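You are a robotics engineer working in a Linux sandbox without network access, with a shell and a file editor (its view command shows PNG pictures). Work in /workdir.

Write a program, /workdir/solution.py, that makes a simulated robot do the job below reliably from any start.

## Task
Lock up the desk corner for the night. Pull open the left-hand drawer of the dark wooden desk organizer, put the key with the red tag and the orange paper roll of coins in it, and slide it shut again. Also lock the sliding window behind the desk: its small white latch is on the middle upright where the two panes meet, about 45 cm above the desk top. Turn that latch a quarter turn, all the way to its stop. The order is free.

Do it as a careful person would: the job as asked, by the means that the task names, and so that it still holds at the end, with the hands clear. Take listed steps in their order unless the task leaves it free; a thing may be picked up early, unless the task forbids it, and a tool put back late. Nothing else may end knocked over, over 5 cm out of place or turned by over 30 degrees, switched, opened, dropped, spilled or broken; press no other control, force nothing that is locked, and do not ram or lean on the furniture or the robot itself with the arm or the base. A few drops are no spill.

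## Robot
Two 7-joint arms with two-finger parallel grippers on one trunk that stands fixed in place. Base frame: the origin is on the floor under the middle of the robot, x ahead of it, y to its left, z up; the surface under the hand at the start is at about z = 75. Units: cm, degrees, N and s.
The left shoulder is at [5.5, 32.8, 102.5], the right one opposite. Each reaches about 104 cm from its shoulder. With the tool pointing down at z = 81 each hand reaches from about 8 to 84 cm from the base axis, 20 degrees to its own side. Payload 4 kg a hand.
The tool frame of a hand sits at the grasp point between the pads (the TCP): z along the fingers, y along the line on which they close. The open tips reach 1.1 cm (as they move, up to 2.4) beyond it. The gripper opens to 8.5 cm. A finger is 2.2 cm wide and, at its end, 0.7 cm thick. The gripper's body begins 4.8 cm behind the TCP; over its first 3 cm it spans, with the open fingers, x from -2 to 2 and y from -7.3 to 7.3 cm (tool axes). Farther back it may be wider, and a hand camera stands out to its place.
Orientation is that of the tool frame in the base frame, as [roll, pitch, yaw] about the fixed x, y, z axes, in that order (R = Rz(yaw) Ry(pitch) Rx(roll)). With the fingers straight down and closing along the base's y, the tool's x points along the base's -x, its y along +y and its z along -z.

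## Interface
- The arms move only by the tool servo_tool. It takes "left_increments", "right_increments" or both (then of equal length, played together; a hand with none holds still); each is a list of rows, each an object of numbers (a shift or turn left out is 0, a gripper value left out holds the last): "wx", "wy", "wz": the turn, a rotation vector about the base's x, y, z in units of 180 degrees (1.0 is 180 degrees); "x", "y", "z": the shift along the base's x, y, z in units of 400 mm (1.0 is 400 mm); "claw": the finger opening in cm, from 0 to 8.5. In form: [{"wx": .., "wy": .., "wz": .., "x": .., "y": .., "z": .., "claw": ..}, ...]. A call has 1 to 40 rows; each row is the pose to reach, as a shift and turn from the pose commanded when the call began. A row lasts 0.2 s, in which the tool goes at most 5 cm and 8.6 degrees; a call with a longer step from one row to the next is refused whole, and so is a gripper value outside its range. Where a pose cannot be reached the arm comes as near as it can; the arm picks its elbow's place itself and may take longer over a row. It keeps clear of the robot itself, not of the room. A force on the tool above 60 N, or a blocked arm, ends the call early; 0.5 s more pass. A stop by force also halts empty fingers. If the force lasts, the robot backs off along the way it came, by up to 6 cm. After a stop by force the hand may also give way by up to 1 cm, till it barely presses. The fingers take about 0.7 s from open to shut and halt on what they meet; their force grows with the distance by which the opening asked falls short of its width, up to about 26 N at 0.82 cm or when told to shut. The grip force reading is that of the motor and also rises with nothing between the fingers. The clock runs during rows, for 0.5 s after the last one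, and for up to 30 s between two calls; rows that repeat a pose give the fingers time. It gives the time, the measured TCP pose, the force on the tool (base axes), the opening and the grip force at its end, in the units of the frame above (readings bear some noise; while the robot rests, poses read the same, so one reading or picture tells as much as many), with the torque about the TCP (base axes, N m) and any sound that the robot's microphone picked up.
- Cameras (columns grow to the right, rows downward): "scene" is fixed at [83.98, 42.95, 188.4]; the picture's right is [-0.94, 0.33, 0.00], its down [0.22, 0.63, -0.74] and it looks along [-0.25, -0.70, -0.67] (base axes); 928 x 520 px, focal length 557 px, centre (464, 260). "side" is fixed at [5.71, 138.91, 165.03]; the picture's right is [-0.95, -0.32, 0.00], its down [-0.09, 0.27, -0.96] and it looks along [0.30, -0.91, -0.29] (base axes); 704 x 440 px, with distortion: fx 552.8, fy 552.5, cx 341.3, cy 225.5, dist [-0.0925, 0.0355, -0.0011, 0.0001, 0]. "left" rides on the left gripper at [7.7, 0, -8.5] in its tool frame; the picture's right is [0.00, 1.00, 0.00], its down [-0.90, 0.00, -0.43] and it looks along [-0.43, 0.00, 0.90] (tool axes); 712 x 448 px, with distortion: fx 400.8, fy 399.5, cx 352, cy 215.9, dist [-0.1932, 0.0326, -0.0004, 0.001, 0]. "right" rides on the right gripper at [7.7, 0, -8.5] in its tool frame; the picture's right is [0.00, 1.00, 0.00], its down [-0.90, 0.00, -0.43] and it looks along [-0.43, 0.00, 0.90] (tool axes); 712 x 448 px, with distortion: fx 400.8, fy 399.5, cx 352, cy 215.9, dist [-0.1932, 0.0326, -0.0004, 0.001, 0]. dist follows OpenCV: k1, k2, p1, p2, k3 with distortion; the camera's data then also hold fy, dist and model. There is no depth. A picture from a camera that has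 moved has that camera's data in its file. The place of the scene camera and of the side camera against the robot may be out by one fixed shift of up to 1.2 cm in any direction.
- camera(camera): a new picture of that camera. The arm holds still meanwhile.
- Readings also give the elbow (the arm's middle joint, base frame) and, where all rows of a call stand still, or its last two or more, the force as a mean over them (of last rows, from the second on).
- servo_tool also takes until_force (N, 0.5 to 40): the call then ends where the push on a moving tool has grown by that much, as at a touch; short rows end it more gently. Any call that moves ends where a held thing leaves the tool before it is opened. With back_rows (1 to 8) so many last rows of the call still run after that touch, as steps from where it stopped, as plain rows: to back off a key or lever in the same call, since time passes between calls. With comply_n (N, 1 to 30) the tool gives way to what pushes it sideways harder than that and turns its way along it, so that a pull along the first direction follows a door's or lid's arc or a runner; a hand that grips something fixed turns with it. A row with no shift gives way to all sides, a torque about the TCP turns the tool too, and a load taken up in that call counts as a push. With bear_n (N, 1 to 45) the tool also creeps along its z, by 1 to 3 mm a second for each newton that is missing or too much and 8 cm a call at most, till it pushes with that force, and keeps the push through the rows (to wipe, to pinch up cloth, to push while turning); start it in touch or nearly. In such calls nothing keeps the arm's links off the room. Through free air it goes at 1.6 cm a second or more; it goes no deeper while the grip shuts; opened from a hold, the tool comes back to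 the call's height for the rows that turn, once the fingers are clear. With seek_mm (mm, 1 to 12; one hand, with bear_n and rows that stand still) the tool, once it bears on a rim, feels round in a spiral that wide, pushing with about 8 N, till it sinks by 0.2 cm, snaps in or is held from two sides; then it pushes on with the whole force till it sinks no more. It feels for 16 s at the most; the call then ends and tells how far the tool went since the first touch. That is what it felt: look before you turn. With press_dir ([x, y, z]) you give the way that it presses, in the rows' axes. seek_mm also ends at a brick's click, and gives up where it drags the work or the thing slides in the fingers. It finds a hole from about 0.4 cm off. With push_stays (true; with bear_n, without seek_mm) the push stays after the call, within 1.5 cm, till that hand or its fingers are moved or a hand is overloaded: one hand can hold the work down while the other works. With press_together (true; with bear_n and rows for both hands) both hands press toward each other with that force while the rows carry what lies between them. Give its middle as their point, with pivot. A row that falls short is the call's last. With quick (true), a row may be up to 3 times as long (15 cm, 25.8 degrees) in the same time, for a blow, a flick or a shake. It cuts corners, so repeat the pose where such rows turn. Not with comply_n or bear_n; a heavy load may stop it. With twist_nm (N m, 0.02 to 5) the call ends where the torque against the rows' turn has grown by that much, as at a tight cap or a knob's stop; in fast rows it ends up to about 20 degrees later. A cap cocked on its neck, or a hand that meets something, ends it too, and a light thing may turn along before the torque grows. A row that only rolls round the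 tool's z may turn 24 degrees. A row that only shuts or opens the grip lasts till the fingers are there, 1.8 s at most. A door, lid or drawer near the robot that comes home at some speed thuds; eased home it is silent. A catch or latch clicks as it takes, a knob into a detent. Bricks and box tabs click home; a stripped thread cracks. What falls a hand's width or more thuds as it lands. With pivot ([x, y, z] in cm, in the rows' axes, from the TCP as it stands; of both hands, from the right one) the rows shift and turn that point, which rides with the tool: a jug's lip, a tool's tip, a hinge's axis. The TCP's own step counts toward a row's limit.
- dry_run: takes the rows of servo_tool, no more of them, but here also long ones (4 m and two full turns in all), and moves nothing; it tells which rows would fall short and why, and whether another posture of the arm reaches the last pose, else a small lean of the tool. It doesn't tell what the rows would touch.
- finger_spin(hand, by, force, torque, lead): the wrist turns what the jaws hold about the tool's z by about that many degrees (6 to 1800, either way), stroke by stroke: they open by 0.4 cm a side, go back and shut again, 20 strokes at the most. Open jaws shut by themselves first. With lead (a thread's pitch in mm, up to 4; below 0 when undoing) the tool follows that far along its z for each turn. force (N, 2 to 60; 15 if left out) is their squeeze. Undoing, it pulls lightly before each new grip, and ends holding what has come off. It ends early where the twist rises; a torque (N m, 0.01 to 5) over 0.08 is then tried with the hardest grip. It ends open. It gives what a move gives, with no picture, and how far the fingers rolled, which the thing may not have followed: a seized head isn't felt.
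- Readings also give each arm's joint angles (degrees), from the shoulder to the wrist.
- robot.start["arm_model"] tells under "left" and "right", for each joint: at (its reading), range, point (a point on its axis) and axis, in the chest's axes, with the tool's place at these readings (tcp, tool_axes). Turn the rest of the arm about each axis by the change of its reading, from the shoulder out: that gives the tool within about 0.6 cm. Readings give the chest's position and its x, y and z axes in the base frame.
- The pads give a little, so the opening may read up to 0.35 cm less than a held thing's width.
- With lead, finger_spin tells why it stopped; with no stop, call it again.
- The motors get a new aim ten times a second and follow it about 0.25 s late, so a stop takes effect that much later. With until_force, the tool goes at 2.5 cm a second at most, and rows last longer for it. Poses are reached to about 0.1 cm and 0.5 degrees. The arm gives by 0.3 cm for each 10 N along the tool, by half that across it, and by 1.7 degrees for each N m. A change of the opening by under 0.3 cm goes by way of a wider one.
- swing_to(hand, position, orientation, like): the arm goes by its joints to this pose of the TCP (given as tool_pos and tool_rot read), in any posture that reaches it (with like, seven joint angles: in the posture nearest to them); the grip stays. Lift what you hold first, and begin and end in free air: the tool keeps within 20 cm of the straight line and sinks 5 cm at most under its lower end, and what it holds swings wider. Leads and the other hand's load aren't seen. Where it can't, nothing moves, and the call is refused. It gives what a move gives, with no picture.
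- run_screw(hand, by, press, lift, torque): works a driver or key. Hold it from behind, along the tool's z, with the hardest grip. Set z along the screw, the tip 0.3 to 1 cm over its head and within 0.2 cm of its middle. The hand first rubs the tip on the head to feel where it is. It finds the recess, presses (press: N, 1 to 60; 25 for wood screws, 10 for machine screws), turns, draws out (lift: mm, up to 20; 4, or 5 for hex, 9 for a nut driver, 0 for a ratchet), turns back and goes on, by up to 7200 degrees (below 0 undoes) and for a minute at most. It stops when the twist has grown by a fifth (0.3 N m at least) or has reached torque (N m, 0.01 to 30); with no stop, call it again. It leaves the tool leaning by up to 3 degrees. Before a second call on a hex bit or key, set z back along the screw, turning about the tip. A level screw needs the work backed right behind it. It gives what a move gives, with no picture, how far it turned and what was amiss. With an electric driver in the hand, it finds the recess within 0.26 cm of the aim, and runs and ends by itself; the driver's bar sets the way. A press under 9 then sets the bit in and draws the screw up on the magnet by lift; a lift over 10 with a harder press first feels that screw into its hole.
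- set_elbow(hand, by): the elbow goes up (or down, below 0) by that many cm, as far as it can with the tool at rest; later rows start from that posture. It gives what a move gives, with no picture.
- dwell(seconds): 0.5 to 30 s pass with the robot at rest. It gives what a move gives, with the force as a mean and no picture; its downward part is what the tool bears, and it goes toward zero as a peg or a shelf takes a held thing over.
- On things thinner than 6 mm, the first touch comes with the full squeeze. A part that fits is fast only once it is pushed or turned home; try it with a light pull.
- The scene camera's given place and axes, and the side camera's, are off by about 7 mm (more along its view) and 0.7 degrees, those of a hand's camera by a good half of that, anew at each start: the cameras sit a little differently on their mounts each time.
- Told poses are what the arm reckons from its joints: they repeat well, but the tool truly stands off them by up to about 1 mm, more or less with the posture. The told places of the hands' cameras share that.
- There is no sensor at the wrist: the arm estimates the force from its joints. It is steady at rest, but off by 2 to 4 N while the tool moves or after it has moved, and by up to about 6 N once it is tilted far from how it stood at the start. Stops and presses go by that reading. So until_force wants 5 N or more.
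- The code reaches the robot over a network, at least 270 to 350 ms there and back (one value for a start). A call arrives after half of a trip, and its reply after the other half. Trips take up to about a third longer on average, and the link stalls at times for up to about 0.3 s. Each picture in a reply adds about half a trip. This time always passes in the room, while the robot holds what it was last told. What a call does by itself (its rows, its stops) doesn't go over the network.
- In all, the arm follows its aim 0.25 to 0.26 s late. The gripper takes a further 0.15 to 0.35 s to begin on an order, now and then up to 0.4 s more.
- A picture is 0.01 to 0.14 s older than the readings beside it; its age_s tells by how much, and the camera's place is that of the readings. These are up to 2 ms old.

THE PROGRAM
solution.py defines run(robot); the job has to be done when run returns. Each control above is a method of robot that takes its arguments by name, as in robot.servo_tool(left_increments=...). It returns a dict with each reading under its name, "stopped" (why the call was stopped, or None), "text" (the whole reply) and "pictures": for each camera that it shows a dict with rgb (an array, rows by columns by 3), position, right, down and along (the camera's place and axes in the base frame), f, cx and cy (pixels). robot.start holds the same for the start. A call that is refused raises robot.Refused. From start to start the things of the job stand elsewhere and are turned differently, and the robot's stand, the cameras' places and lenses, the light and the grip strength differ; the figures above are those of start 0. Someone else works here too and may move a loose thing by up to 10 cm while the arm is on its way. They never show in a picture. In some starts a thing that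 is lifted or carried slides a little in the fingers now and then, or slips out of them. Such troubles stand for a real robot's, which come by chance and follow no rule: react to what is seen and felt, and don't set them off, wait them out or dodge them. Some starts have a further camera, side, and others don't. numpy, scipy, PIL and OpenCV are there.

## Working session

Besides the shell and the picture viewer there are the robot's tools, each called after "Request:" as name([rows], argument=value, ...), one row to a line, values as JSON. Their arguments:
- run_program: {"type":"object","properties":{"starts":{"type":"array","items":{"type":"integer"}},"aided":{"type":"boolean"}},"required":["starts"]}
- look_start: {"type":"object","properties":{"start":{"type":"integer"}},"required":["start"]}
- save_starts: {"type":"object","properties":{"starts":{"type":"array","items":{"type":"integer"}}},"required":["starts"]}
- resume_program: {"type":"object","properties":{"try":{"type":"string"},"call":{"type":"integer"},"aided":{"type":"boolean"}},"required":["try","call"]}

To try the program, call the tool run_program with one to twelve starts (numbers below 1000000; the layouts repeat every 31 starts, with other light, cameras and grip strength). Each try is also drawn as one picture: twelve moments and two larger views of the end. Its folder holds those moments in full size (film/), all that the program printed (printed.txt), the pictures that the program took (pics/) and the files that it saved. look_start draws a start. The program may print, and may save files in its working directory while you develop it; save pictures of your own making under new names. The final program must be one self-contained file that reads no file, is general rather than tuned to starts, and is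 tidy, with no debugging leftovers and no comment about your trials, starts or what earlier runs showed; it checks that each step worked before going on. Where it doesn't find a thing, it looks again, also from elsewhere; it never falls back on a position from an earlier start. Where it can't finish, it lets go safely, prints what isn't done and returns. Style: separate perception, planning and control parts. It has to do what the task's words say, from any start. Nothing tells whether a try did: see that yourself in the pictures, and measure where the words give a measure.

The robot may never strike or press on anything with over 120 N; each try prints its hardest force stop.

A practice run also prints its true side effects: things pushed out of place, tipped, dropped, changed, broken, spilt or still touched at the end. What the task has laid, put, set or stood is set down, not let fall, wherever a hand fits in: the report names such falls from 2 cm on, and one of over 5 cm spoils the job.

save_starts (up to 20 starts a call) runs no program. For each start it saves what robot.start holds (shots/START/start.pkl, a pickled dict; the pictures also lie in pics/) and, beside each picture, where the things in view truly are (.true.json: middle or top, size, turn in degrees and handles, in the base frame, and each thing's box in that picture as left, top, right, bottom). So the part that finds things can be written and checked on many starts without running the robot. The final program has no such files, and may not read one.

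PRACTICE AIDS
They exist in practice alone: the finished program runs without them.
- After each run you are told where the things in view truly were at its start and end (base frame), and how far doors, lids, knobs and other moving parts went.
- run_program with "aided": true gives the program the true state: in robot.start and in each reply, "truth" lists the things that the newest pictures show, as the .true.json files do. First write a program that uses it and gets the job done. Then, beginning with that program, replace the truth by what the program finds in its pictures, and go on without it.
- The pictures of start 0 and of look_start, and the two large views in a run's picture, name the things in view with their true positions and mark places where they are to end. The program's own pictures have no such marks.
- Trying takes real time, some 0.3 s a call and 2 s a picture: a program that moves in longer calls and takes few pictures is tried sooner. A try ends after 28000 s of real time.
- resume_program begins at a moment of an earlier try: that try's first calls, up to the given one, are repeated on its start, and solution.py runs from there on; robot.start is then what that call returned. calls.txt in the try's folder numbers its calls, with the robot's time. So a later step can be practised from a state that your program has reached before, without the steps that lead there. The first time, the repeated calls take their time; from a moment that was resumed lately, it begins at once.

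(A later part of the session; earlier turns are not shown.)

```bash
cd /workdir && ls -la . dev runs tmp | head -100 && cat dev/base.py
```

```text
.:
total 52
drwxr-xr-x  8 agent agent 4096 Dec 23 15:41 .
drwxr-xr-x 22 root  root  4096 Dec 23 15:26 ..
-rw-r--r--  1 agent agent  627 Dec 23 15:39 crops.py
drwxr-xr-x  2 agent agent 4096 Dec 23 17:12 dev
-rw-r--r--  1 agent agent  783 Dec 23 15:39 mont.py
drwxr-xr-x  2 agent agent 4096 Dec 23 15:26 pics
drwxr-xr-x  7 agent agent 4096 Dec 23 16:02 runs
drwxr-xr-x 62 agent agent 4096 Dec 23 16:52 shots
-rw-r--r--  1 agent agent 6864 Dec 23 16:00 solution.py
drwxr-xr-x  3 agent agent 4096 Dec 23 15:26 start0
-rw-r--r--  1 agent agent  808 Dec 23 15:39 summ.py
drwxr-xr-x  2 agent agent 4096 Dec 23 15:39 tmp

dev:
total 68
drwxr-xr-x 2 agent agent 4096 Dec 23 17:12 .
drwxr-xr-x 8 agent agent 4096 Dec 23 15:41 ..
-rw-r--r-- 1 agent agent 6039 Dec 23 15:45 base.py
-rw-r--r-- 1 agent agent 3070 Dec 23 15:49 cal.py
-rw-r--r-- 1 agent agent 1855 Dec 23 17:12 colstat.py
-rw-r--r-- 1 agent agent  431 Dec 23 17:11 data.py
-rw-r--r-- 1 agent agent  702 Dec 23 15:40 e1.py
-rw-r--r-- 1 agent agent  963 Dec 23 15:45 e2.py
-rw-r--r-- 1 agent agent 1953 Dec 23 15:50 e3.py
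-rw-r--r-- 1 agent agent  422 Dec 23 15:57 e4.py
-rw-r--r-- 1 agent agent  825 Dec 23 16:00 e5.py
-rw-r--r-- 1 agent agent  676 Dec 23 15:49 g1.py
-rw-r--r-- 1 agent agent  571 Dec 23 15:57 g2.py
-rw-r--r-- 1 agent agent  410 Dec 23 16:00 g3.py
-rw-r--r-- 1 agent agent  586 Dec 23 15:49 geo.py
-rw-r--r-- 1 agent agent 1363 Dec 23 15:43 ikt.py

runs:
total 28
drwxr-xr-x 7 agent agent 4096 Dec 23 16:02 .
drwxr-xr-x 8 agent agent 4096 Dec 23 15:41 ..
drwxr-xr-x 4 agent agent 4096 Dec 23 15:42 002_start0
drwxr-xr-x 4 agent agent 4096 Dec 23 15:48 003_start0
drwxr-xr-x 4 agent agent 4096 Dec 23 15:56 004_start0
drwxr-xr-x 4 agent agent 4096 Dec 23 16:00 005_start0
drwxr-xr-x 4 agent agent 4096 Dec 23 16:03 006_start0

tmp:
total 9200
drwxr-xr-x 2 agent agent    4096 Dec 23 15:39 .
drwxr-xr-x 8 agent agent    4096 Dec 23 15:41 ..
-rw-r--r-- 1 agent agent 3750224 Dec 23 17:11 a.png
-rw-r--r-- 1 agent agent 5657557 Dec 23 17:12 b.png
import numpy as np, cv2, pickle
from scipy.spatial.transform import Rotation as Rot
from scipy.optimize import least_squares
UP=np.array([0,0,1.0])
def unit(v):
    v=np.asarray(v,float); return v/np.linalg.norm(v)
def turn(axis,deg): return Rot.from_rotvec(unit(axis)*np.radians(deg)).as_matrix()
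def frame(z,x):
    z=unit(z); x=unit(np.asarray(x,float)-z*np.dot(x,z)); return np.column_stack([x,np.cross(z,x),z])
def rpy(R): return Rot.from_matrix(R).as_euler('xyz',degrees=True)
def from_rpy(a): return Rot.from_euler('xyz',a,degrees=True).as_matrix()
class Kin:
    def __init__(s,start,hand):
        m=start['arm_model'][hand]
        s.at=np.array(m['at']); s.range=np.array(m['range'])
        C=np.array(start['chest axes']).T; c=np.array(start['chest position'])
        s.pts=np.array(m['point'])@C.T+c; s.ax=np.array([unit(a) for a in m['axis']])@C.T
        s.tcp=C@np.array(m['tcp'])+c; s.R0=from_rpy(start[hand+'_tool_rot'])
    def fk(s,q):
        R=np.eye(3); t=np.zeros(3); P=[];A=[]
        for i in range(7):
            P.append(R@s.pts[i]+t); A.append(R@s.ax[i])
            x,y,z=s.ax[i]; K=np.array([[0,-z,y],[z,0,-x],[-y,x,0]]); a=np.radians(q[i]-s.at[i])
            Ri=np.eye(3)+np.sin(a)*K+(1-np.cos(a))*K@K
            t=R@(s.pts[i]-Ri@s.pts[i])+t; R=R@Ri
        return R@s.tcp+t,R@s.R0,np.array(P),np.array(A)
    def ik(s,p,R,q0,it=60,margin=3):
        q=np.array(q0,float); lo=s.range[:,0]+margin; hi=s.range[:,1]-margin
        for k in range(it):
            pp,RR,P,A=s.fk(q)
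            e=np.r_[p-pp,30*Rot.from_matrix(R@RR.T).as_rotvec()]
            if np.linalg.norm(e)<0.02: break
            J=np.vstack([np.cross(A,pp-P).T,30*A.T])
            free=np.ones(7,bool)
            for _ in range(3):
                Jf=J*free
                d=np.degrees(Jf.T@np.linalg.solve(Jf@Jf.T+1.0*np.eye(6),e))
                bad=((q<=lo+1e-6)&(d<0))|((q>=hi-1e-6)&(d>0))
                if not bad.any(): break
                free&=~bad
            d*=min(1,15/max(np.abs(d).max(),1e-9))
            q=np.clip(q+d,lo,hi)
        return q,np.linalg.norm(e)
class Hand:
    def __init__(s,robot,hand='right'):
        s.r=robot; s.h=hand; s.last=robot.start
    @property
    def p(s): return np.array(s.last[s.h+'_tool_pos'])
    @property
    def R(s): return from_rpy(s.last[s.h+'_tool_rot'])
    @property
    def q(s): return np.array(s.last[s.h+'_joint angles'])
    def log(s,tag):
        l=s.last;h=s.h
        print(tag,'t',l['clock'],'p',l[h+'_tool_pos'],'r',l[h+'_tool_rot'],'F',l[h+'_wrist_force'],'T',l[h+'_wrist_torque'],'w',l[h+'_grip_width'],l[h+'_grasp_force'],'q',l[h+'_joint angles'],'el',l[h+'_elbow'],'stop',l['stopped'],{k:l[k] for k in l if 'sound' in k})
    def rows(s,dp,dw,n,claw=None):
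        out=[]
        for k in range(1,n+1):
            f=k/n; a=np.asarray(dp)*f/40; w=np.asarray(dw)*f/180
            r=dict(x=a[0],y=a[1],z=a[2],wx=w[0],wy=w[1],wz=w[2]); r={k:float(v) for k,v in r.items()}
            if claw is not None: r['claw']=float(claw)
            out.append(r)
        return out
    def servo(s,rows,tag='',**kw):
        s.last=s.r.servo_tool(**{s.h+'_increments':rows},**kw); s.log(tag); return s.last
    def move(s,p=None,R=None,claw=None,step=3.0,astep=7,tag='move',**kw):
        dp=np.zeros(3) if p is None else np.asarray(p)-s.p
        dw=np.zeros(3) if R is None else np.degrees(Rot.from_matrix(R@s.R.T).as_rotvec())
        n=int(min(40,max(1,np.ceil(np.linalg.norm(dp)/step),np.ceil(np.linalg.norm(dw)/astep))))
        return s.servo(s.rows(dp,dw,n,claw),tag,**kw)
    def grip(s,w): return s.servo([dict(claw=float(w))],'grip')
    def swing(s,p,R,like=None):
        kw={} if like is None else dict(like=[float(a) for a in like])
        s.last=s.r.swing_to(hand=s.h,position=[float(a) for a in p],orientation=[float(a) for a in rpy(R)],**kw); s.log('swing')
    def pic(s,cam=None):
        r=s.r.camera(camera=cam or s.h); return r['pictures'][cam or s.h]
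def thing(reply,name):
    t=reply['truth']
    if isinstance(t,dict): t=t['things']
    for x in t:
        if x['name']==name: return x
class BK(Kin):
    def forward(s,Q):
        N=len(Q); R=np.tile(np.eye(3),(N,1,1)); t=np.zeros((N,3)); P=[];A=[]
        for i in range(7):
            P.append(R@s.pts[i]+t); A.append(R@s.ax[i])
            x,y,z=s.ax[i]; K=np.array([[0,-z,y],[z,0,-x],[-y,x,0]]); a=np.radians(Q[:,i]-s.at[i])[:,None,None]
            R=R@(np.eye(3)+np.sin(a)*K+(1-np.cos(a))*(K@K))
            t=P[-1]-R@s.pts[i]
        return R@s.tcp+t,R@s.R0,np.stack(P,1),np.stack(A,1)
    def solve(s,Q,p,R,it):
        for k in range(it+1):
            pp,RR,P,A=s.forward(Q)
            e=np.hstack([p-pp,30*Rot.from_matrix(R@RR.transpose(0,2,1)).as_rotvec()])
            if k==it: break
            J=np.concatenate([np.cross(A,pp[:,None]-P),30*A],2)
            d=np.degrees(J@np.linalg.solve(J.transpose(0,2,1)@J+np.eye(6),e[...,None]))[...,0]
            Q=Q+d*np.minimum(1,25/(np.abs(d).max(1,keepdims=True)+1e-9))
        return Q,np.linalg.norm(e,axis=1)
    def margin(s,Q): return np.minimum(Q-s.range[:,0],s.range[:,1]-Q).min(-1)
    def best(s,q,path):
        rng=np.random.default_rng(0)
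        Q=rng.uniform(s.range[:,0],s.range[:,1],(400,7)); Q,e=s.solve(Q,*path[0],40)
        Q=(Q+180)%360-180; Q=Q[(e<0.1)&(s.margin(Q)>2)]
        Q0=Q.copy(); m=s.margin(Q); ez=s.forward(Q)[2][:,3,2]
        for (p0,R0),(p1,R1) in zip(path,path[1:]):
            w=Rot.from_matrix(R1@R0.T).as_rotvec(); n=int(max(1,np.linalg.norm(p1-p0)/3,np.degrees(np.linalg.norm(w))/8))
            for k in range(1,n+1):
                Q,e=s.solve(Q,p0+(p1-p0)*k/n,Rot.from_rotvec(w*k/n).as_matrix()@R0,3)
                m=np.minimum(m,np.where(e<0.2,s.margin(Q),-50)); ez=np.minimum(ez,s.forward(Q)[2][:,3,2])
        sc=np.minimum(m,20)*3+np.minimum(ez,125)*2-np.abs(Q0-q).sum(1)*0.08
        i=np.argmax(sc); print('best',Q0[i].round(),m[i],ez[i],len(Q0))
        return Q0[i]
def tilted(n,deg,x):
    return frame(-UP*np.cos(np.radians(deg))-n*np.sin(np.radians(deg)),x)
```

```bash
cd /workdir && cat dev/cal.py dev/geo.py dev/data.py dev/e3.py mont.py
```

```text
exec(open('dev/base.py').read())
import json,glob,sys,time,itertools
np.set_printoptions(precision=2,suppress=True,linewidth=200)
def load(f):
    d=json.load(open(f[:-4]+'.json')); d['rgb']=cv2.imread(f)[...,::-1].copy(); return d
class View:
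    def __init__(s,p,fix=np.zeros(6)):
        s.rgb=p['rgb']; s.K=np.array([[p['f'],0,p['cx']],[0,p.get('fy',p['f']),p['cy']],[0,0,1.]])
        s.dist=np.array(p.get('dist',np.zeros(5)),float)
        s.R0=Rot.from_matrix(np.column_stack([p['right'],p['down'],p['along']])).as_matrix(); s.c0=np.array(p['position'],float); s.set(fix)
    def set(s,fix):
        s.R=s.R0@Rot.from_rotvec(np.radians(fix[3:])).as_matrix(); s.c=s.c0+s.R0@fix[:3]
    def norm(s,uv):
        u=cv2.undistortPointsIter(np.array(uv,float).reshape(-1,1,2),s.K,s.dist,None,None,(3,40,1e-8)).reshape(-1,2)
        return np.c_[u,np.ones(len(u))]
    def rays(s,uv):
        d=s.norm(uv)@s.R.T; return d/np.linalg.norm(d,axis=1,keepdims=True)
    def project(s,P):
        X=(np.asarray(P,float)-s.c)@s.R; x=X[...,0]/X[...,2]; y=X[...,1]/X[...,2]; r=x*x+y*y
        k1,k2,p1,p2,k3=s.dist; g=1+k1*r+k2*r*r+k3*r**3
        return np.stack([s.K[0,0]*(x*g+2*p1*x*y+p2*(r+2*x*x))+s.K[0,2],s.K[1,1]*(y*g+p1*(r+2*y*y)+2*p2*x*y)+s.K[1,2]],-1)
    def hit(s,uv,p0,nrm):
        d=s.rays(uv); return s.c+d*(((p0-s.c)@nrm)/(d@nrm))[:,None]
def calib(V):
    sift=cv2.SIFT_create(3000,contrastThreshold=0.015); F=[]
    for v in V:
        g=cv2.cvtColor(v.rgb,cv2.COLOR_RGB2GRAY); k,d=sift.detectAndCompute(g,None)
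        F.append((v.norm([a.pt for a in k]),d))
    M=[]
    for i,j in itertools.combinations(range(len(V)),2):
        if np.linalg.norm(V[i].c-V[j].c)<2 or V[i].R[:,2]@V[j].R[:,2]<0.5: continue
        m=[a for a,b in cv2.BFMatcher().knnMatch(F[i][1],F[j][1],k=2) if a.distance<0.75*b.distance]
        if not m: continue
        a=F[i][0][[x.queryIdx for x in m]]; b=F[j][0][[x.trainIdx for x in m]]
        ok=np.linalg.norm(a-b,axis=1)>0.01
        M.append([i,j,a[ok],b[ok]])
    def epi(i,j,a,b):
        t=unit(V[j].c-V[i].c); A=a@V[i].R.T; B=b@V[j].R.T
        A/=np.linalg.norm(A,axis=1,keepdims=True); B/=np.linalg.norm(B,axis=1,keepdims=True)
        ca=np.cross(t,A); cb=np.cross(t,B)
        return 400*(ca*B).sum(1)/np.sqrt((ca**2).sum(1)+(cb**2).sum(1))
    def res(x):
        for v in V: v.set(x)
        return np.concatenate([epi(*m) for m in M]+[x/np.array([.4,.4,.4,.4,.4,.4])])
    x=np.zeros(6)
    for th in (15,4,1.5):
        res(x)
        for m in M:
            ok=np.abs(epi(*m))<th; m[2]=m[2][ok]; m[3]=m[3][ok]
        r=least_squares(res,x,loss='soft_l1',f_scale=0.5); x=r.x
        print(x,len(r.fun),np.median(np.abs(r.fun)))
    res(x); print([(m[0],m[1],len(m[2]),round(float(np.median(np.abs(epi(*m)))),2)) for m in M if len(m[2])>3])
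    return x
if __name__=='__main__':
    fs=sorted(glob.glob('runs/002_start0/pics/*right.png'))[:4]+sorted(glob.glob('runs/003_start0/pics/*right.png'))[1:]
    V=[View(load(f)) for f in fs]
    calib(V[:10]); calib(V[10:]); calib(V[4:10]); calib([V[0],V[4],V[5],V[9]])
__name__='x'
exec(open('dev/cal.py').read())
from mont import mont
def ortho(v,o,a,b,ra,rb,s,gain=1.0):
    A,B=np.meshgrid(np.arange(ra[0],ra[1],1/s),np.arange(rb[0],rb[1],1/s))
    uv=v.project(o+A[...,None]*a+B[...,None]*b).astype('f4')
    im=cv2.remap(v.rgb,uv[...,0],uv[...,1],cv2.INTER_CUBIC)[...,::-1].copy()
    im=(255*(im/255.)**gain).astype('u1')
    for x in range(int(np.ceil(ra[0])),int(ra[1])+1):
        for y in range(int(np.ceil(rb[0])),int(rb[1])+1):
            cv2.circle(im,(int((x-ra[0])*s),int((y-rb[0])*s)),2 if x==0 or y==0 else 1,(0,255,0),-1)
    return im
import json,glob,pickle,os,cv2,numpy as np
def starts(): return sorted(int(d) for d in os.listdir('shots'))
def truth(i):
    T={}
    for f in glob.glob(f'shots/{i}/pics/*.true.json'):
        for t in json.load(open(f))['things']: T[t['name']]=t
    return T
def start(i): return pickle.load(open(f'shots/{i}/start.pkl','rb'))
def load(f):
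    d=json.load(open(f[:-4]+'.json')); d['rgb']=cv2.imread(f)[...,::-1].copy(); return d
def ext(w): return 2.4-0.93*(5.7-np.sqrt(5.7**2-(w/2-0.5)**2))
def run(robot):
    H=Hand(robot); K=BK(robot.start,'right')
    d=thing(robot.start,'stamp drawer'); n=unit(d['axis']); kn=np.array(d['handles'][0]); left=np.cross(n,UP)
    kn=kn-left*0.08
    L=thing(robot.start,'window latch'); ax=unit(L['axis']); pv=np.array(L['pivot'])
    R=tilted(n,20,-n)
    corner=kn-n*0.85-UP*0.5
    g=corner-R[:,0]*1.1-R[:,2]*2.4
    path=[(kn+n*3+UP*25,R),(g+n*2+UP*3,R),(g,R),(g+n*11,R),(kn+n*12+UP*20,R),(kn+n*5+UP*20,tilted(n,0,-n))]
    q=K.best(H.q,path)
    H.swing(*path[0],like=q)
    H.move(*path[1],claw=3); H.move(g+n*1.5,R); H.pic()
    H.servo([{}]*3,'rest')
    H.move(g-n*0.8,step=0.15,until_force=6); print(H.last['text']); print('touch',(H.p-g)@n); H.pic()
    H.servo([{}]*3,'rest')
    H.servo(H.rows(n*0.25,np.zeros(3),1),'back'); print('now',(H.p-g)@n)
    H.grip(0); H.pic()
    for k in range(5):
        H.servo(H.rows(n*2,np.zeros(3),4),'pull'); print(thing(H.last,'stamp drawer'))
    H.servo(H.rows(n*1.5,np.zeros(3),8),'pull',until_force=8); print(H.last['text'],(H.p-g)@n)
    H.pic(); H.grip(3)
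    H.move(H.p+n*1+UP*4)
    H.move(*path[4],claw=8.5); H.pic(); H.move(*path[5]); H.pic()
    H.move(kn+n*12+UP*14,tilted(n,30,-n)); H.pic(); H.pic('scene'); H.pic('side')
    H.move(kn+n*3+UP*32,tilted(n,30,-n))
    side=np.cross(ax,UP); R=frame(ax,side)
    g=pv+ax*0.4-ax*2.4-side*0.5
    path=[(pv-ax*25,R),(g-ax*4,R),(g,R),(g,frame(ax,UP))]
    q=K.best(H.q,path)
    H.swing(*path[0],like=q); H.pic()
    H.move(*path[1],claw=3); H.move(*path[1]); H.pic(); H.move(g,step=0.5,until_force=8); H.servo([{}]*3,'rest'); H.grip(0); H.pic()
    for k in range(7):
        H.servo(H.rows(np.zeros(3),-ax*14,4),'turn',pivot=[float(a) for a in H.R[:,0]*0.5]); print(H.last['text'].split('right_elbow')[1][:400])
        H.pic(); print(thing(H.r.camera(camera='right'),'window latch'))
    H.grip(3); H.move(H.p-ax*10,claw=8.5); H.pic()
import sys,cv2,numpy as np
def mont(files,out,cols=2,scale=1.0,labels=None):
    ims=[cv2.imread(f) if isinstance(f,str) else f for f in files]
    ims=[cv2.resize(i,None,fx=scale,fy=scale,interpolation=cv2.INTER_AREA if scale<1 else cv2.INTER_CUBIC) for i in ims]
    h=max(i.shape[0] for i in ims); w=max(i.shape[1] for i in ims)
    rows=(len(ims)+cols-1)//cols
    M=np.zeros((rows*h,cols*w,3),np.uint8)
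    for k,i in enumerate(ims):
        r,c=divmod(k,cols); M[r*h:r*h+i.shape[0],c*w:c*w+i.shape[1]]=i
        l=labels[k] if labels else (files[k][-28:] if isinstance(files[k],str) else '')
        cv2.putText(M,str(l),(c*w+4,r*h+14),0,0.45,(0,255,255),1)
    cv2.imwrite(out,M)
if __name__=='__main__':
    mont(sys.argv[4:],sys.argv[1],int(sys.argv[2]),float(sys.argv[3]))
```

```bash
cd /workdir && ls runs/002_start0/pics runs/003_start0/pics runs/004_start0/pics | grep -v json | tr '\n' ' ' && python3 mont.py tmp/a.png 3 0.75 $(ls runs/002_start0/pics/*right.png) && python3 mont.py tmp/b.png 3 0.75 $(ls runs/003_start0/pics/*right.png)
```

```text
runs/002_start0/pics: 000_left.png 000_right.png 000_scene.png 000_side.png 002_right.png 004_right.png 007_right.png 009_right.png 011_right.png 015_scene.png 016_side.png  runs/003_start0/pics: 000_left.png 000_right.png 000_scene.png 000_side.png 003_right.png 005_right.png 008_right.png 010_right.png 012_right.png 015_right.png 016_scene.png 017_side.png 020_right.png 022_right.png 024_right.png 027_right.png 030_right.png 032_right.png 033_scene.png 034_side.png  runs/004_start0/pics: 000_left.png 000_right.png 000_scene.png 000_side.png 005_right.png 009_right.png 014_right.png 023_right.png 028_right.png 030_right.png 033_right.png 034_scene.png 035_side.png 039_right.png 042_right.png 047_right.png 050_right.png 051_right.png 053_right.png 054_right.png 057_right.png 058_right.png 060_right.png 061_right.png 064_right.png 065_right.png 067_right.png 068_right.png 071_right.png 072_right.png 075_right.png 
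```

View /workdir/tmp/a.png

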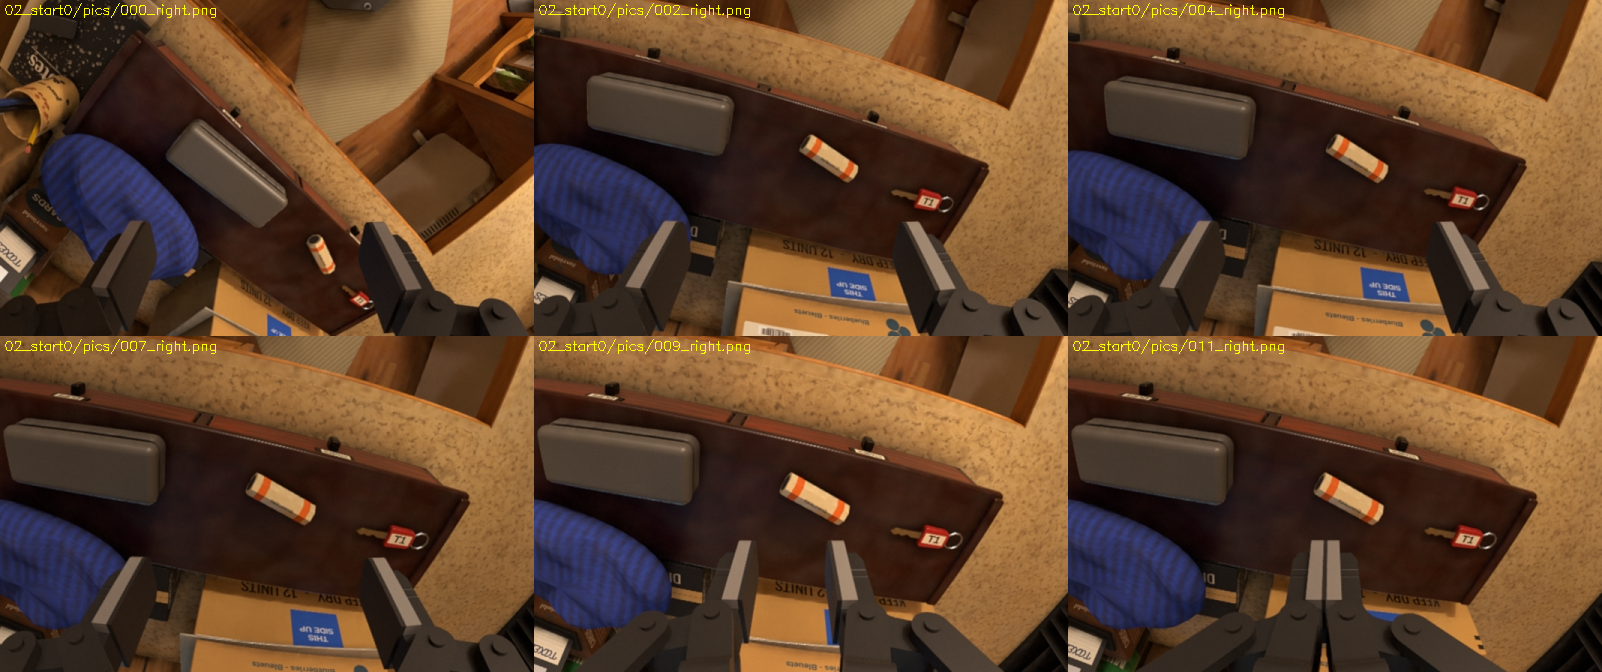

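View /workdir/tmp/b.png

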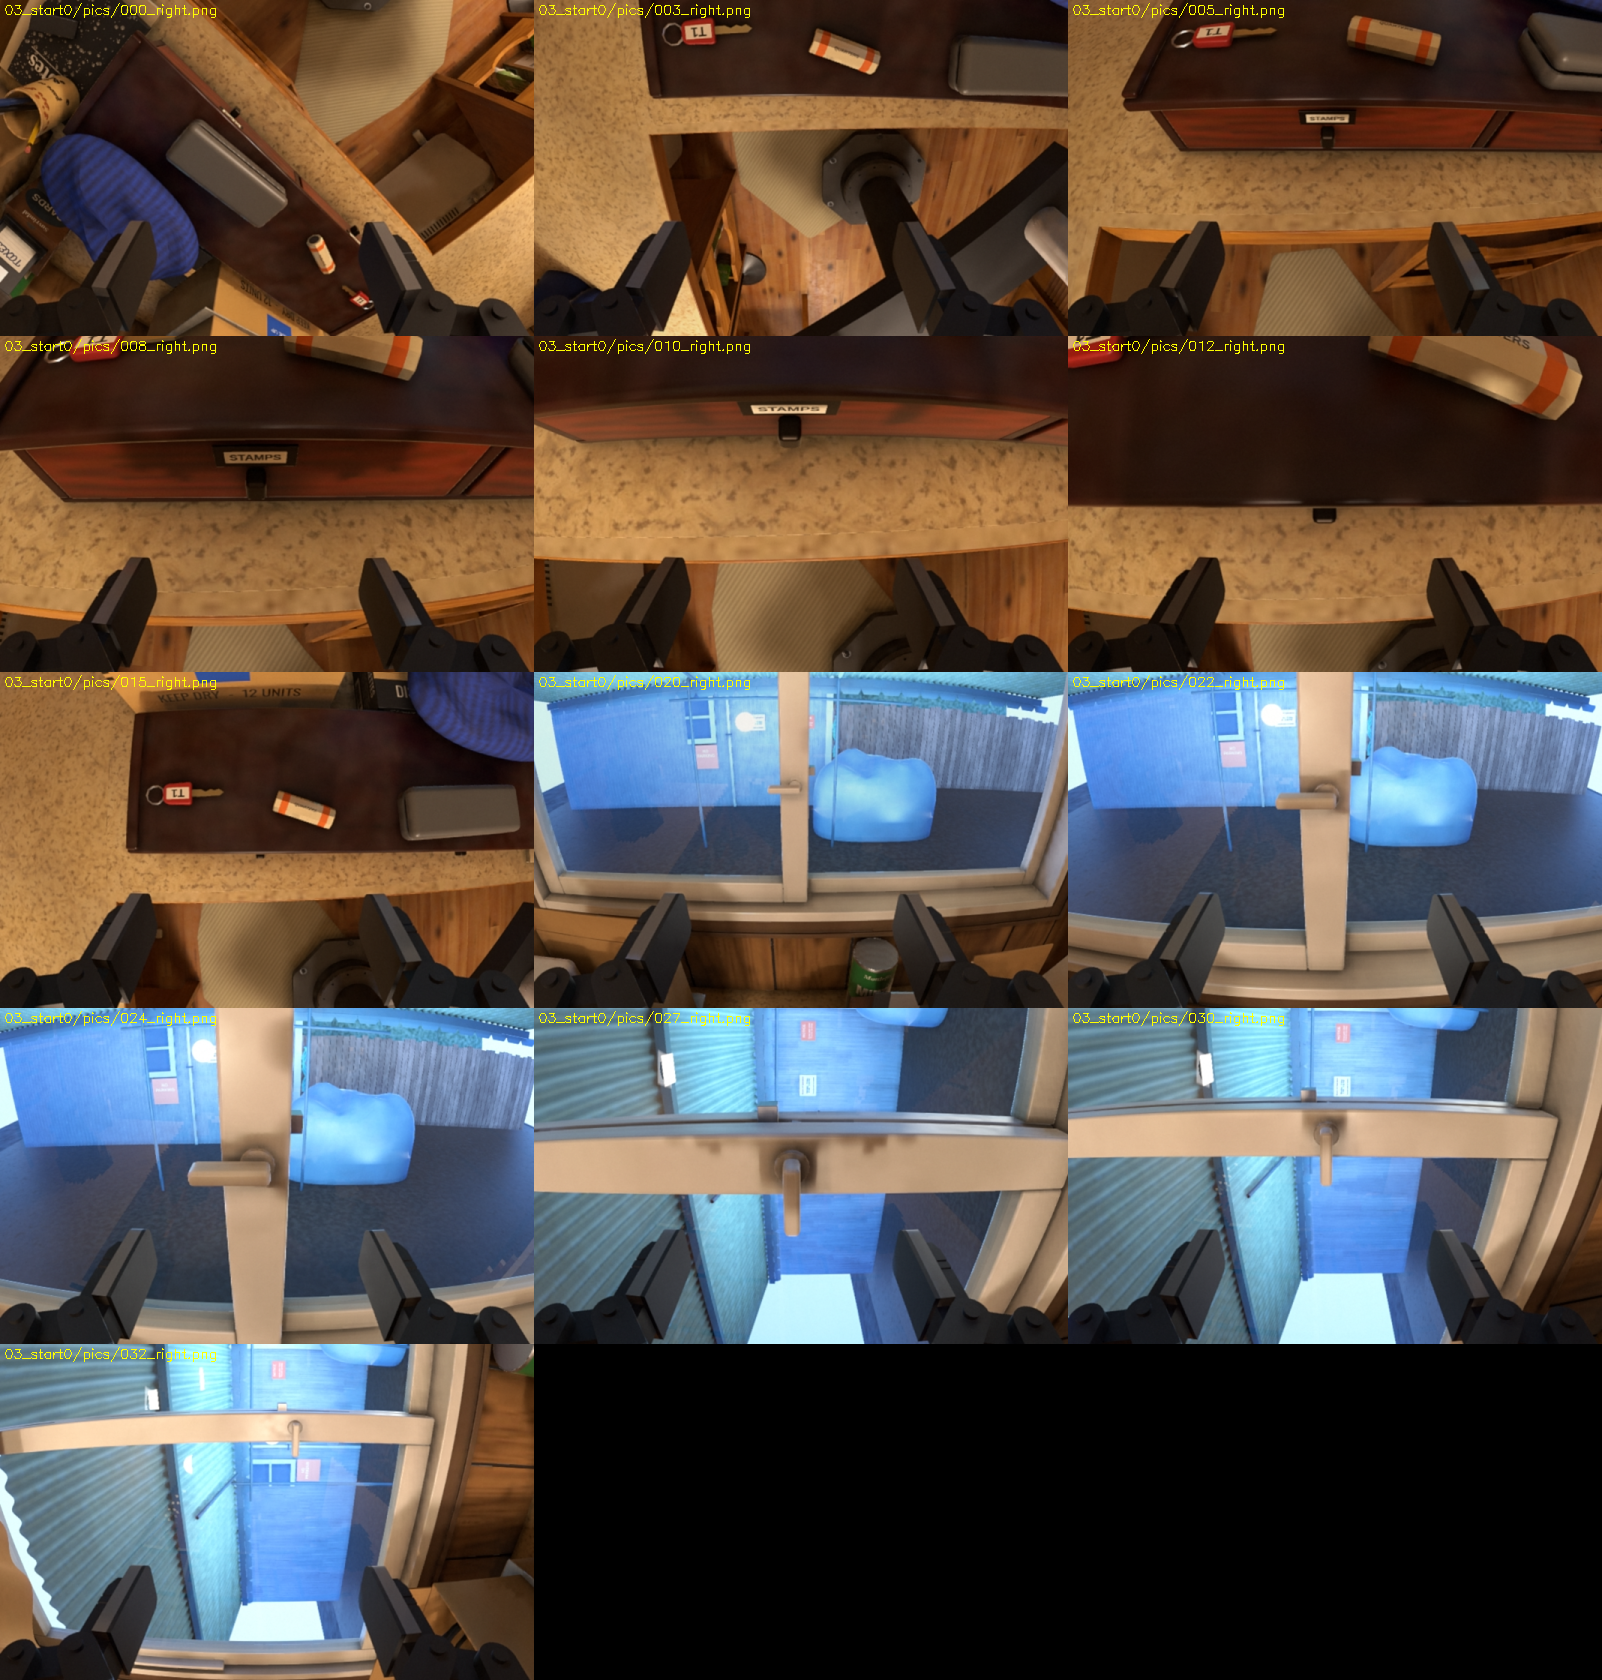

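```bash
cd /workdir && python3 mont.py tmp/a.png 3 0.75 runs/004_start0/pics/{005,009,014,023,028,030,033,039,042,047,057,075}_right.png; cat runs/004_start0/printed.txt | cut -c1-330 | head -60
```

```text
best [-129.  -41. -127.   63.  -16.   77.  -54.] 31.378960095227853 125.48712793232762 203
swing t 5.9 p [60.87, -14.25, 103.9] r [-180.0, -19.9, -46.6] F [1.7, -1.2, 1.1] T [0.19, 0.16, 0.09] w 8.53 0.0 q [-127.2, -42.7, -121.9, 63.4, -19.7, 77.9, -51.6] el [22.31, -9.1, 133.09] stop None {}
move t 8.2 p [60.92, -14.34, 83.23] r [-180.0, -19.9, -46.7] F [-0.8, -0.6, 0.3] T [0.14, -0.16, 0.23] w 2.99 0.0 q [-126.8, -55.1, -128.3, 82.2, -28.6, 50.7, -49.8] el [25.6, -4.18, 126.21] stop None {}
move t 9.2 p [61.26, -14.64, 80.39] r [-180.0, -20.1, -46.7] F [0.8, -1.6, 1.6] T [0.44, 0.23, 0.03] w 2.99 0.0 q [-127.5, -57.7, -129.4, 83.0, -30.6, 47.6, -48.9] el [26.61, -3.6, 124.6] stop None {}
rest t 11.2 p [61.19, -14.62, 80.33] r [179.9, -20.2, -46.6] F [1.4, -0.1, 0.8] T [0.22, 0.28, 0.03] w 2.99 0.0 q [-127.4, -57.7, -129.3, 83.1, -30.5, 47.5, -48.9] el [26.51, -3.59, 124.52] stop None {}
move t 15.4 p [62.46, -15.93, 80.28] r [179.8, -19.9, -46.4] F [-1.2, 0.9, -0.3] T [0.03, 0.03, 0.07] w 2.99 0.1 q [-130.3, -57.7, -130.7, 81.8, -29.8, 47.4, -47.7] el [28.02, -4.61, 124.59] stop stopped in row 16 (right hand): the force on the tool changed by as much as was asked; the commanded pose now lies on the row's line, 
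clock: 15.4
left_tool_pos: [37.39, 33.52, 112.96]
left_tool_rot: [180.0, 0.1, 180.0]
left_wrist_force: [-0.7, -0.2, 0.6]
left_wrist_torque: [0.15, -0.23, -0.01]
left_grip_width: 8.53
left_grasp_force: 0.1
left_joint angles: [-109.0, -20.7, -77.5, 89.8, -20.3, 94.5, -149.3]
left_elbow: [10.02, 18.11, 141.59]
right_tool_pos: [62.46, -15.93, 80.28]
right_tool_rot: [179.8, -19.9, -46.4]
right_wrist_force: [-1.2, 0.9, -0.3]
right_wrist_torque: [0.03, 0.03, 0.07]
right_grip_width: 2.99
right_grasp_force: 0.1
right_joint angles: [-130.3, -57.7, -130.7, 81.8, -29.8, 47.4, -47.7]
right_elbow: [28.02, -4.61, 124.59]
right joints allow a turn about the tool's z of: [150.0, -260.0]
chest position: [-0.02, 0.0, 102.47]
chest axes: [[1.0, 0.0, 0.0], [0.0, 1.0, 0.0], [0.0, 0.0, 1.0]]
stopped in row 16 (right hand): the force on the tool changed by as much as was asked; the commanded pose now lies on the row's line, as far along as the tool got
touch -0.2920092992303431
rest t 17.4 p [62.46, -15.93, 80.27] r [179.8, -20.0, -46.4] F [-0.7, 0.4, 0.4] T [0.08, 0.0, 0.12] w 2.99 0.1 q [-129.7, -58.2, -129.3, 81.8, -31.4, 47.8, -46.7] el [27.78, -4.32, 124.21] stop None {}
back t 18.4 p [62.3, -15.78, 80.28] r [179.8, -20.0, -46.4] F [0.2, -0.5, 0.0] T [0.25, -0.06, 0.09] w 2.99 0.0 q [-129.4, -58.2, -129.2, 82.0, -31.4, 47.8, -46.9] el [27.6, -4.1, 124.2] stop None {}
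now -0.0730922194724726
grip t 19.9 p [62.35, -15.68, 80.32] r [180.0, -20.3, -46.5] F [1.2, 0.4, 0.6] T [0.2, -0.03, 0.05] w 1.19 25.7 q [-129.1, -58.3, -129.1, 82.0, -31.4, 47.6, -47.1] el [27.48, -4.01, 124.21] stop None {}
pull t 22.1 p [61.04, -14.28, 80.34] r [-179.9, -20.3, -46.5] F [3.7, 0.0, -0.3] T [0.49, 0.08, -0.04] w 1.19 26.0 q [-126.6, -58.1, -128.4, 83.3, -31.6, 47.5, -48.4] el [26.18, -3.18, 124.29] stop None {}
{'name': 'stamp drawer', 'centre': [66.2, -19.8, 78.2], 'handles': [[61.7, -15.1, 78.9]], 'moves': 'slides', 'axis': [-0.69, 0.73, 0.0], 'now': 1.9, 'shut_open': [0.0, 11.0]}
pull t 23.8 p [59.63, -12.78, 80.31] r [-179.9, -20.3, -46.5] F [4.1, 1.3, 0.9] T [0.38, 0.02, -0.01] w 1.19 25.8 q [-123.9, -57.9, -127.7, 84.5, -31.8, 47.7, -50.0] el [24.7, -2.29, 124.38] stop None {}
{'name': 'stamp drawer', 'centre': [64.8, -18.3, 78.2], 'handles': [[60.3, -13.6, 78.9]], 'moves': 'slides', 'axis': [-0.69, 0.73, 0.0], 'now': 3.96, 'shut_open': [0.0, 11.0]}
pull t 25.4 p [58.24, -11.34, 80.32] r [-179.9, -20.3, -46.5] F [5.0, -0.1, 0.8] T [0.64, 0.09, 0.09] w 1.19 25.6 q [-121.3, -57.9, -127.1, 85.4, -32.0, 48.0, -51.5] el [23.33, -1.49, 124.41] stop None {}
{'name': 'stamp drawer', 'centre': [63.4, -16.8, 78.2], 'handles': [[58.9, -12.1, 78.9]], 'moves': 'slides', 'axis': [-0.69, 0.73, 0.0], 'now': 5.94, 'shut_open': [0.0, 11.0]}
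pull t 27.1 p [56.88, -9.9, 80.3] r [-179.9, -20.4, -46.5] F [3.7, 1.1, 0.9] T [0.44, -0.16, 0.05] w 1.19 25.7 q [-119.1, -57.4, -127.4, 86.1, -30.9, 48.0, -54.1] el [21.99, -1.0, 124.7] stop None {}
{'name': 'stamp drawer', 'centre': [62.0, -15.4, 78.2], 'handles': [[57.6, -10.7, 78.9]], 'moves': 'slides', 'axis': [-0.69, 0.73, 0.0], 'now': 7.93, 'shut_open': [0.0, 11.0]}
pull t 28.8 p [55.55, -8.49, 80.31] r [-179.9, -20.4, -46.5] F [5.8, -0.1, -0.2] T [0.37, 0.19, 0.2] w 1.19 25.6 q [-116.6, -57.5, -126.8, 86.7, -31.1, 48.5, -55.7] el [20.59, -0.31, 124.59] stop None {}
{'name': 'stamp drawer', 'centre': [60.7, -14.0, 78.2], 'handles': [[56.2, -9.3, 78.9]], 'moves': 'slides', 'axis': [-0.69, 0.73, 0.0], 'now': 9.89, 'shut_open': [0.0, 11.0]}
pull t 31.2 p [54.77, -7.67, 80.31] r [-179.9, -20.5, -46.5] F [9.0, -3.4, -0.8] T [0.54, 0.0, 0.18] w 1.19 25.8 q [-115.1, -57.6, -126.3, 86.9, -31.2, 48.9, -56.8] el [19.81, 0.11, 124.62] stop None {}
clock: 31.2
left_tool_pos: [37.41, 33.52, 112.95]
left_tool_rot: [180.0, 0.1, 180.0]
left_wrist_force: [-1.6, -0.5, 1.0]
left_wrist_torque: [-0.01, -0.33, -0.16]
left_grip_width: 8.53
left_grasp_force: 0.2
left_joint angles: [-109.0, -20.7, -77.5, 89.8, -20.3, 94.5, -149.3]
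left_elbow: [10.02, 18.11, 141.59]
right_tool_pos: [54.77, -7.67, 80.31]
right_tool_rot: [-179.9, -20.5, -46.5]
right_wrist_force: [9.0, -3.4, -0.8]
right_wrist_torque: [0.54, 0.0, 0.18]
right_grip_width: 1.19
right_grasp_force: 25.8
right_joint angles: [-115.1, -57.6, -126.3, 86.9, -31.2, 48.9, -56.8]
right_elbow: [19.81, 0.11, 124.62]
```

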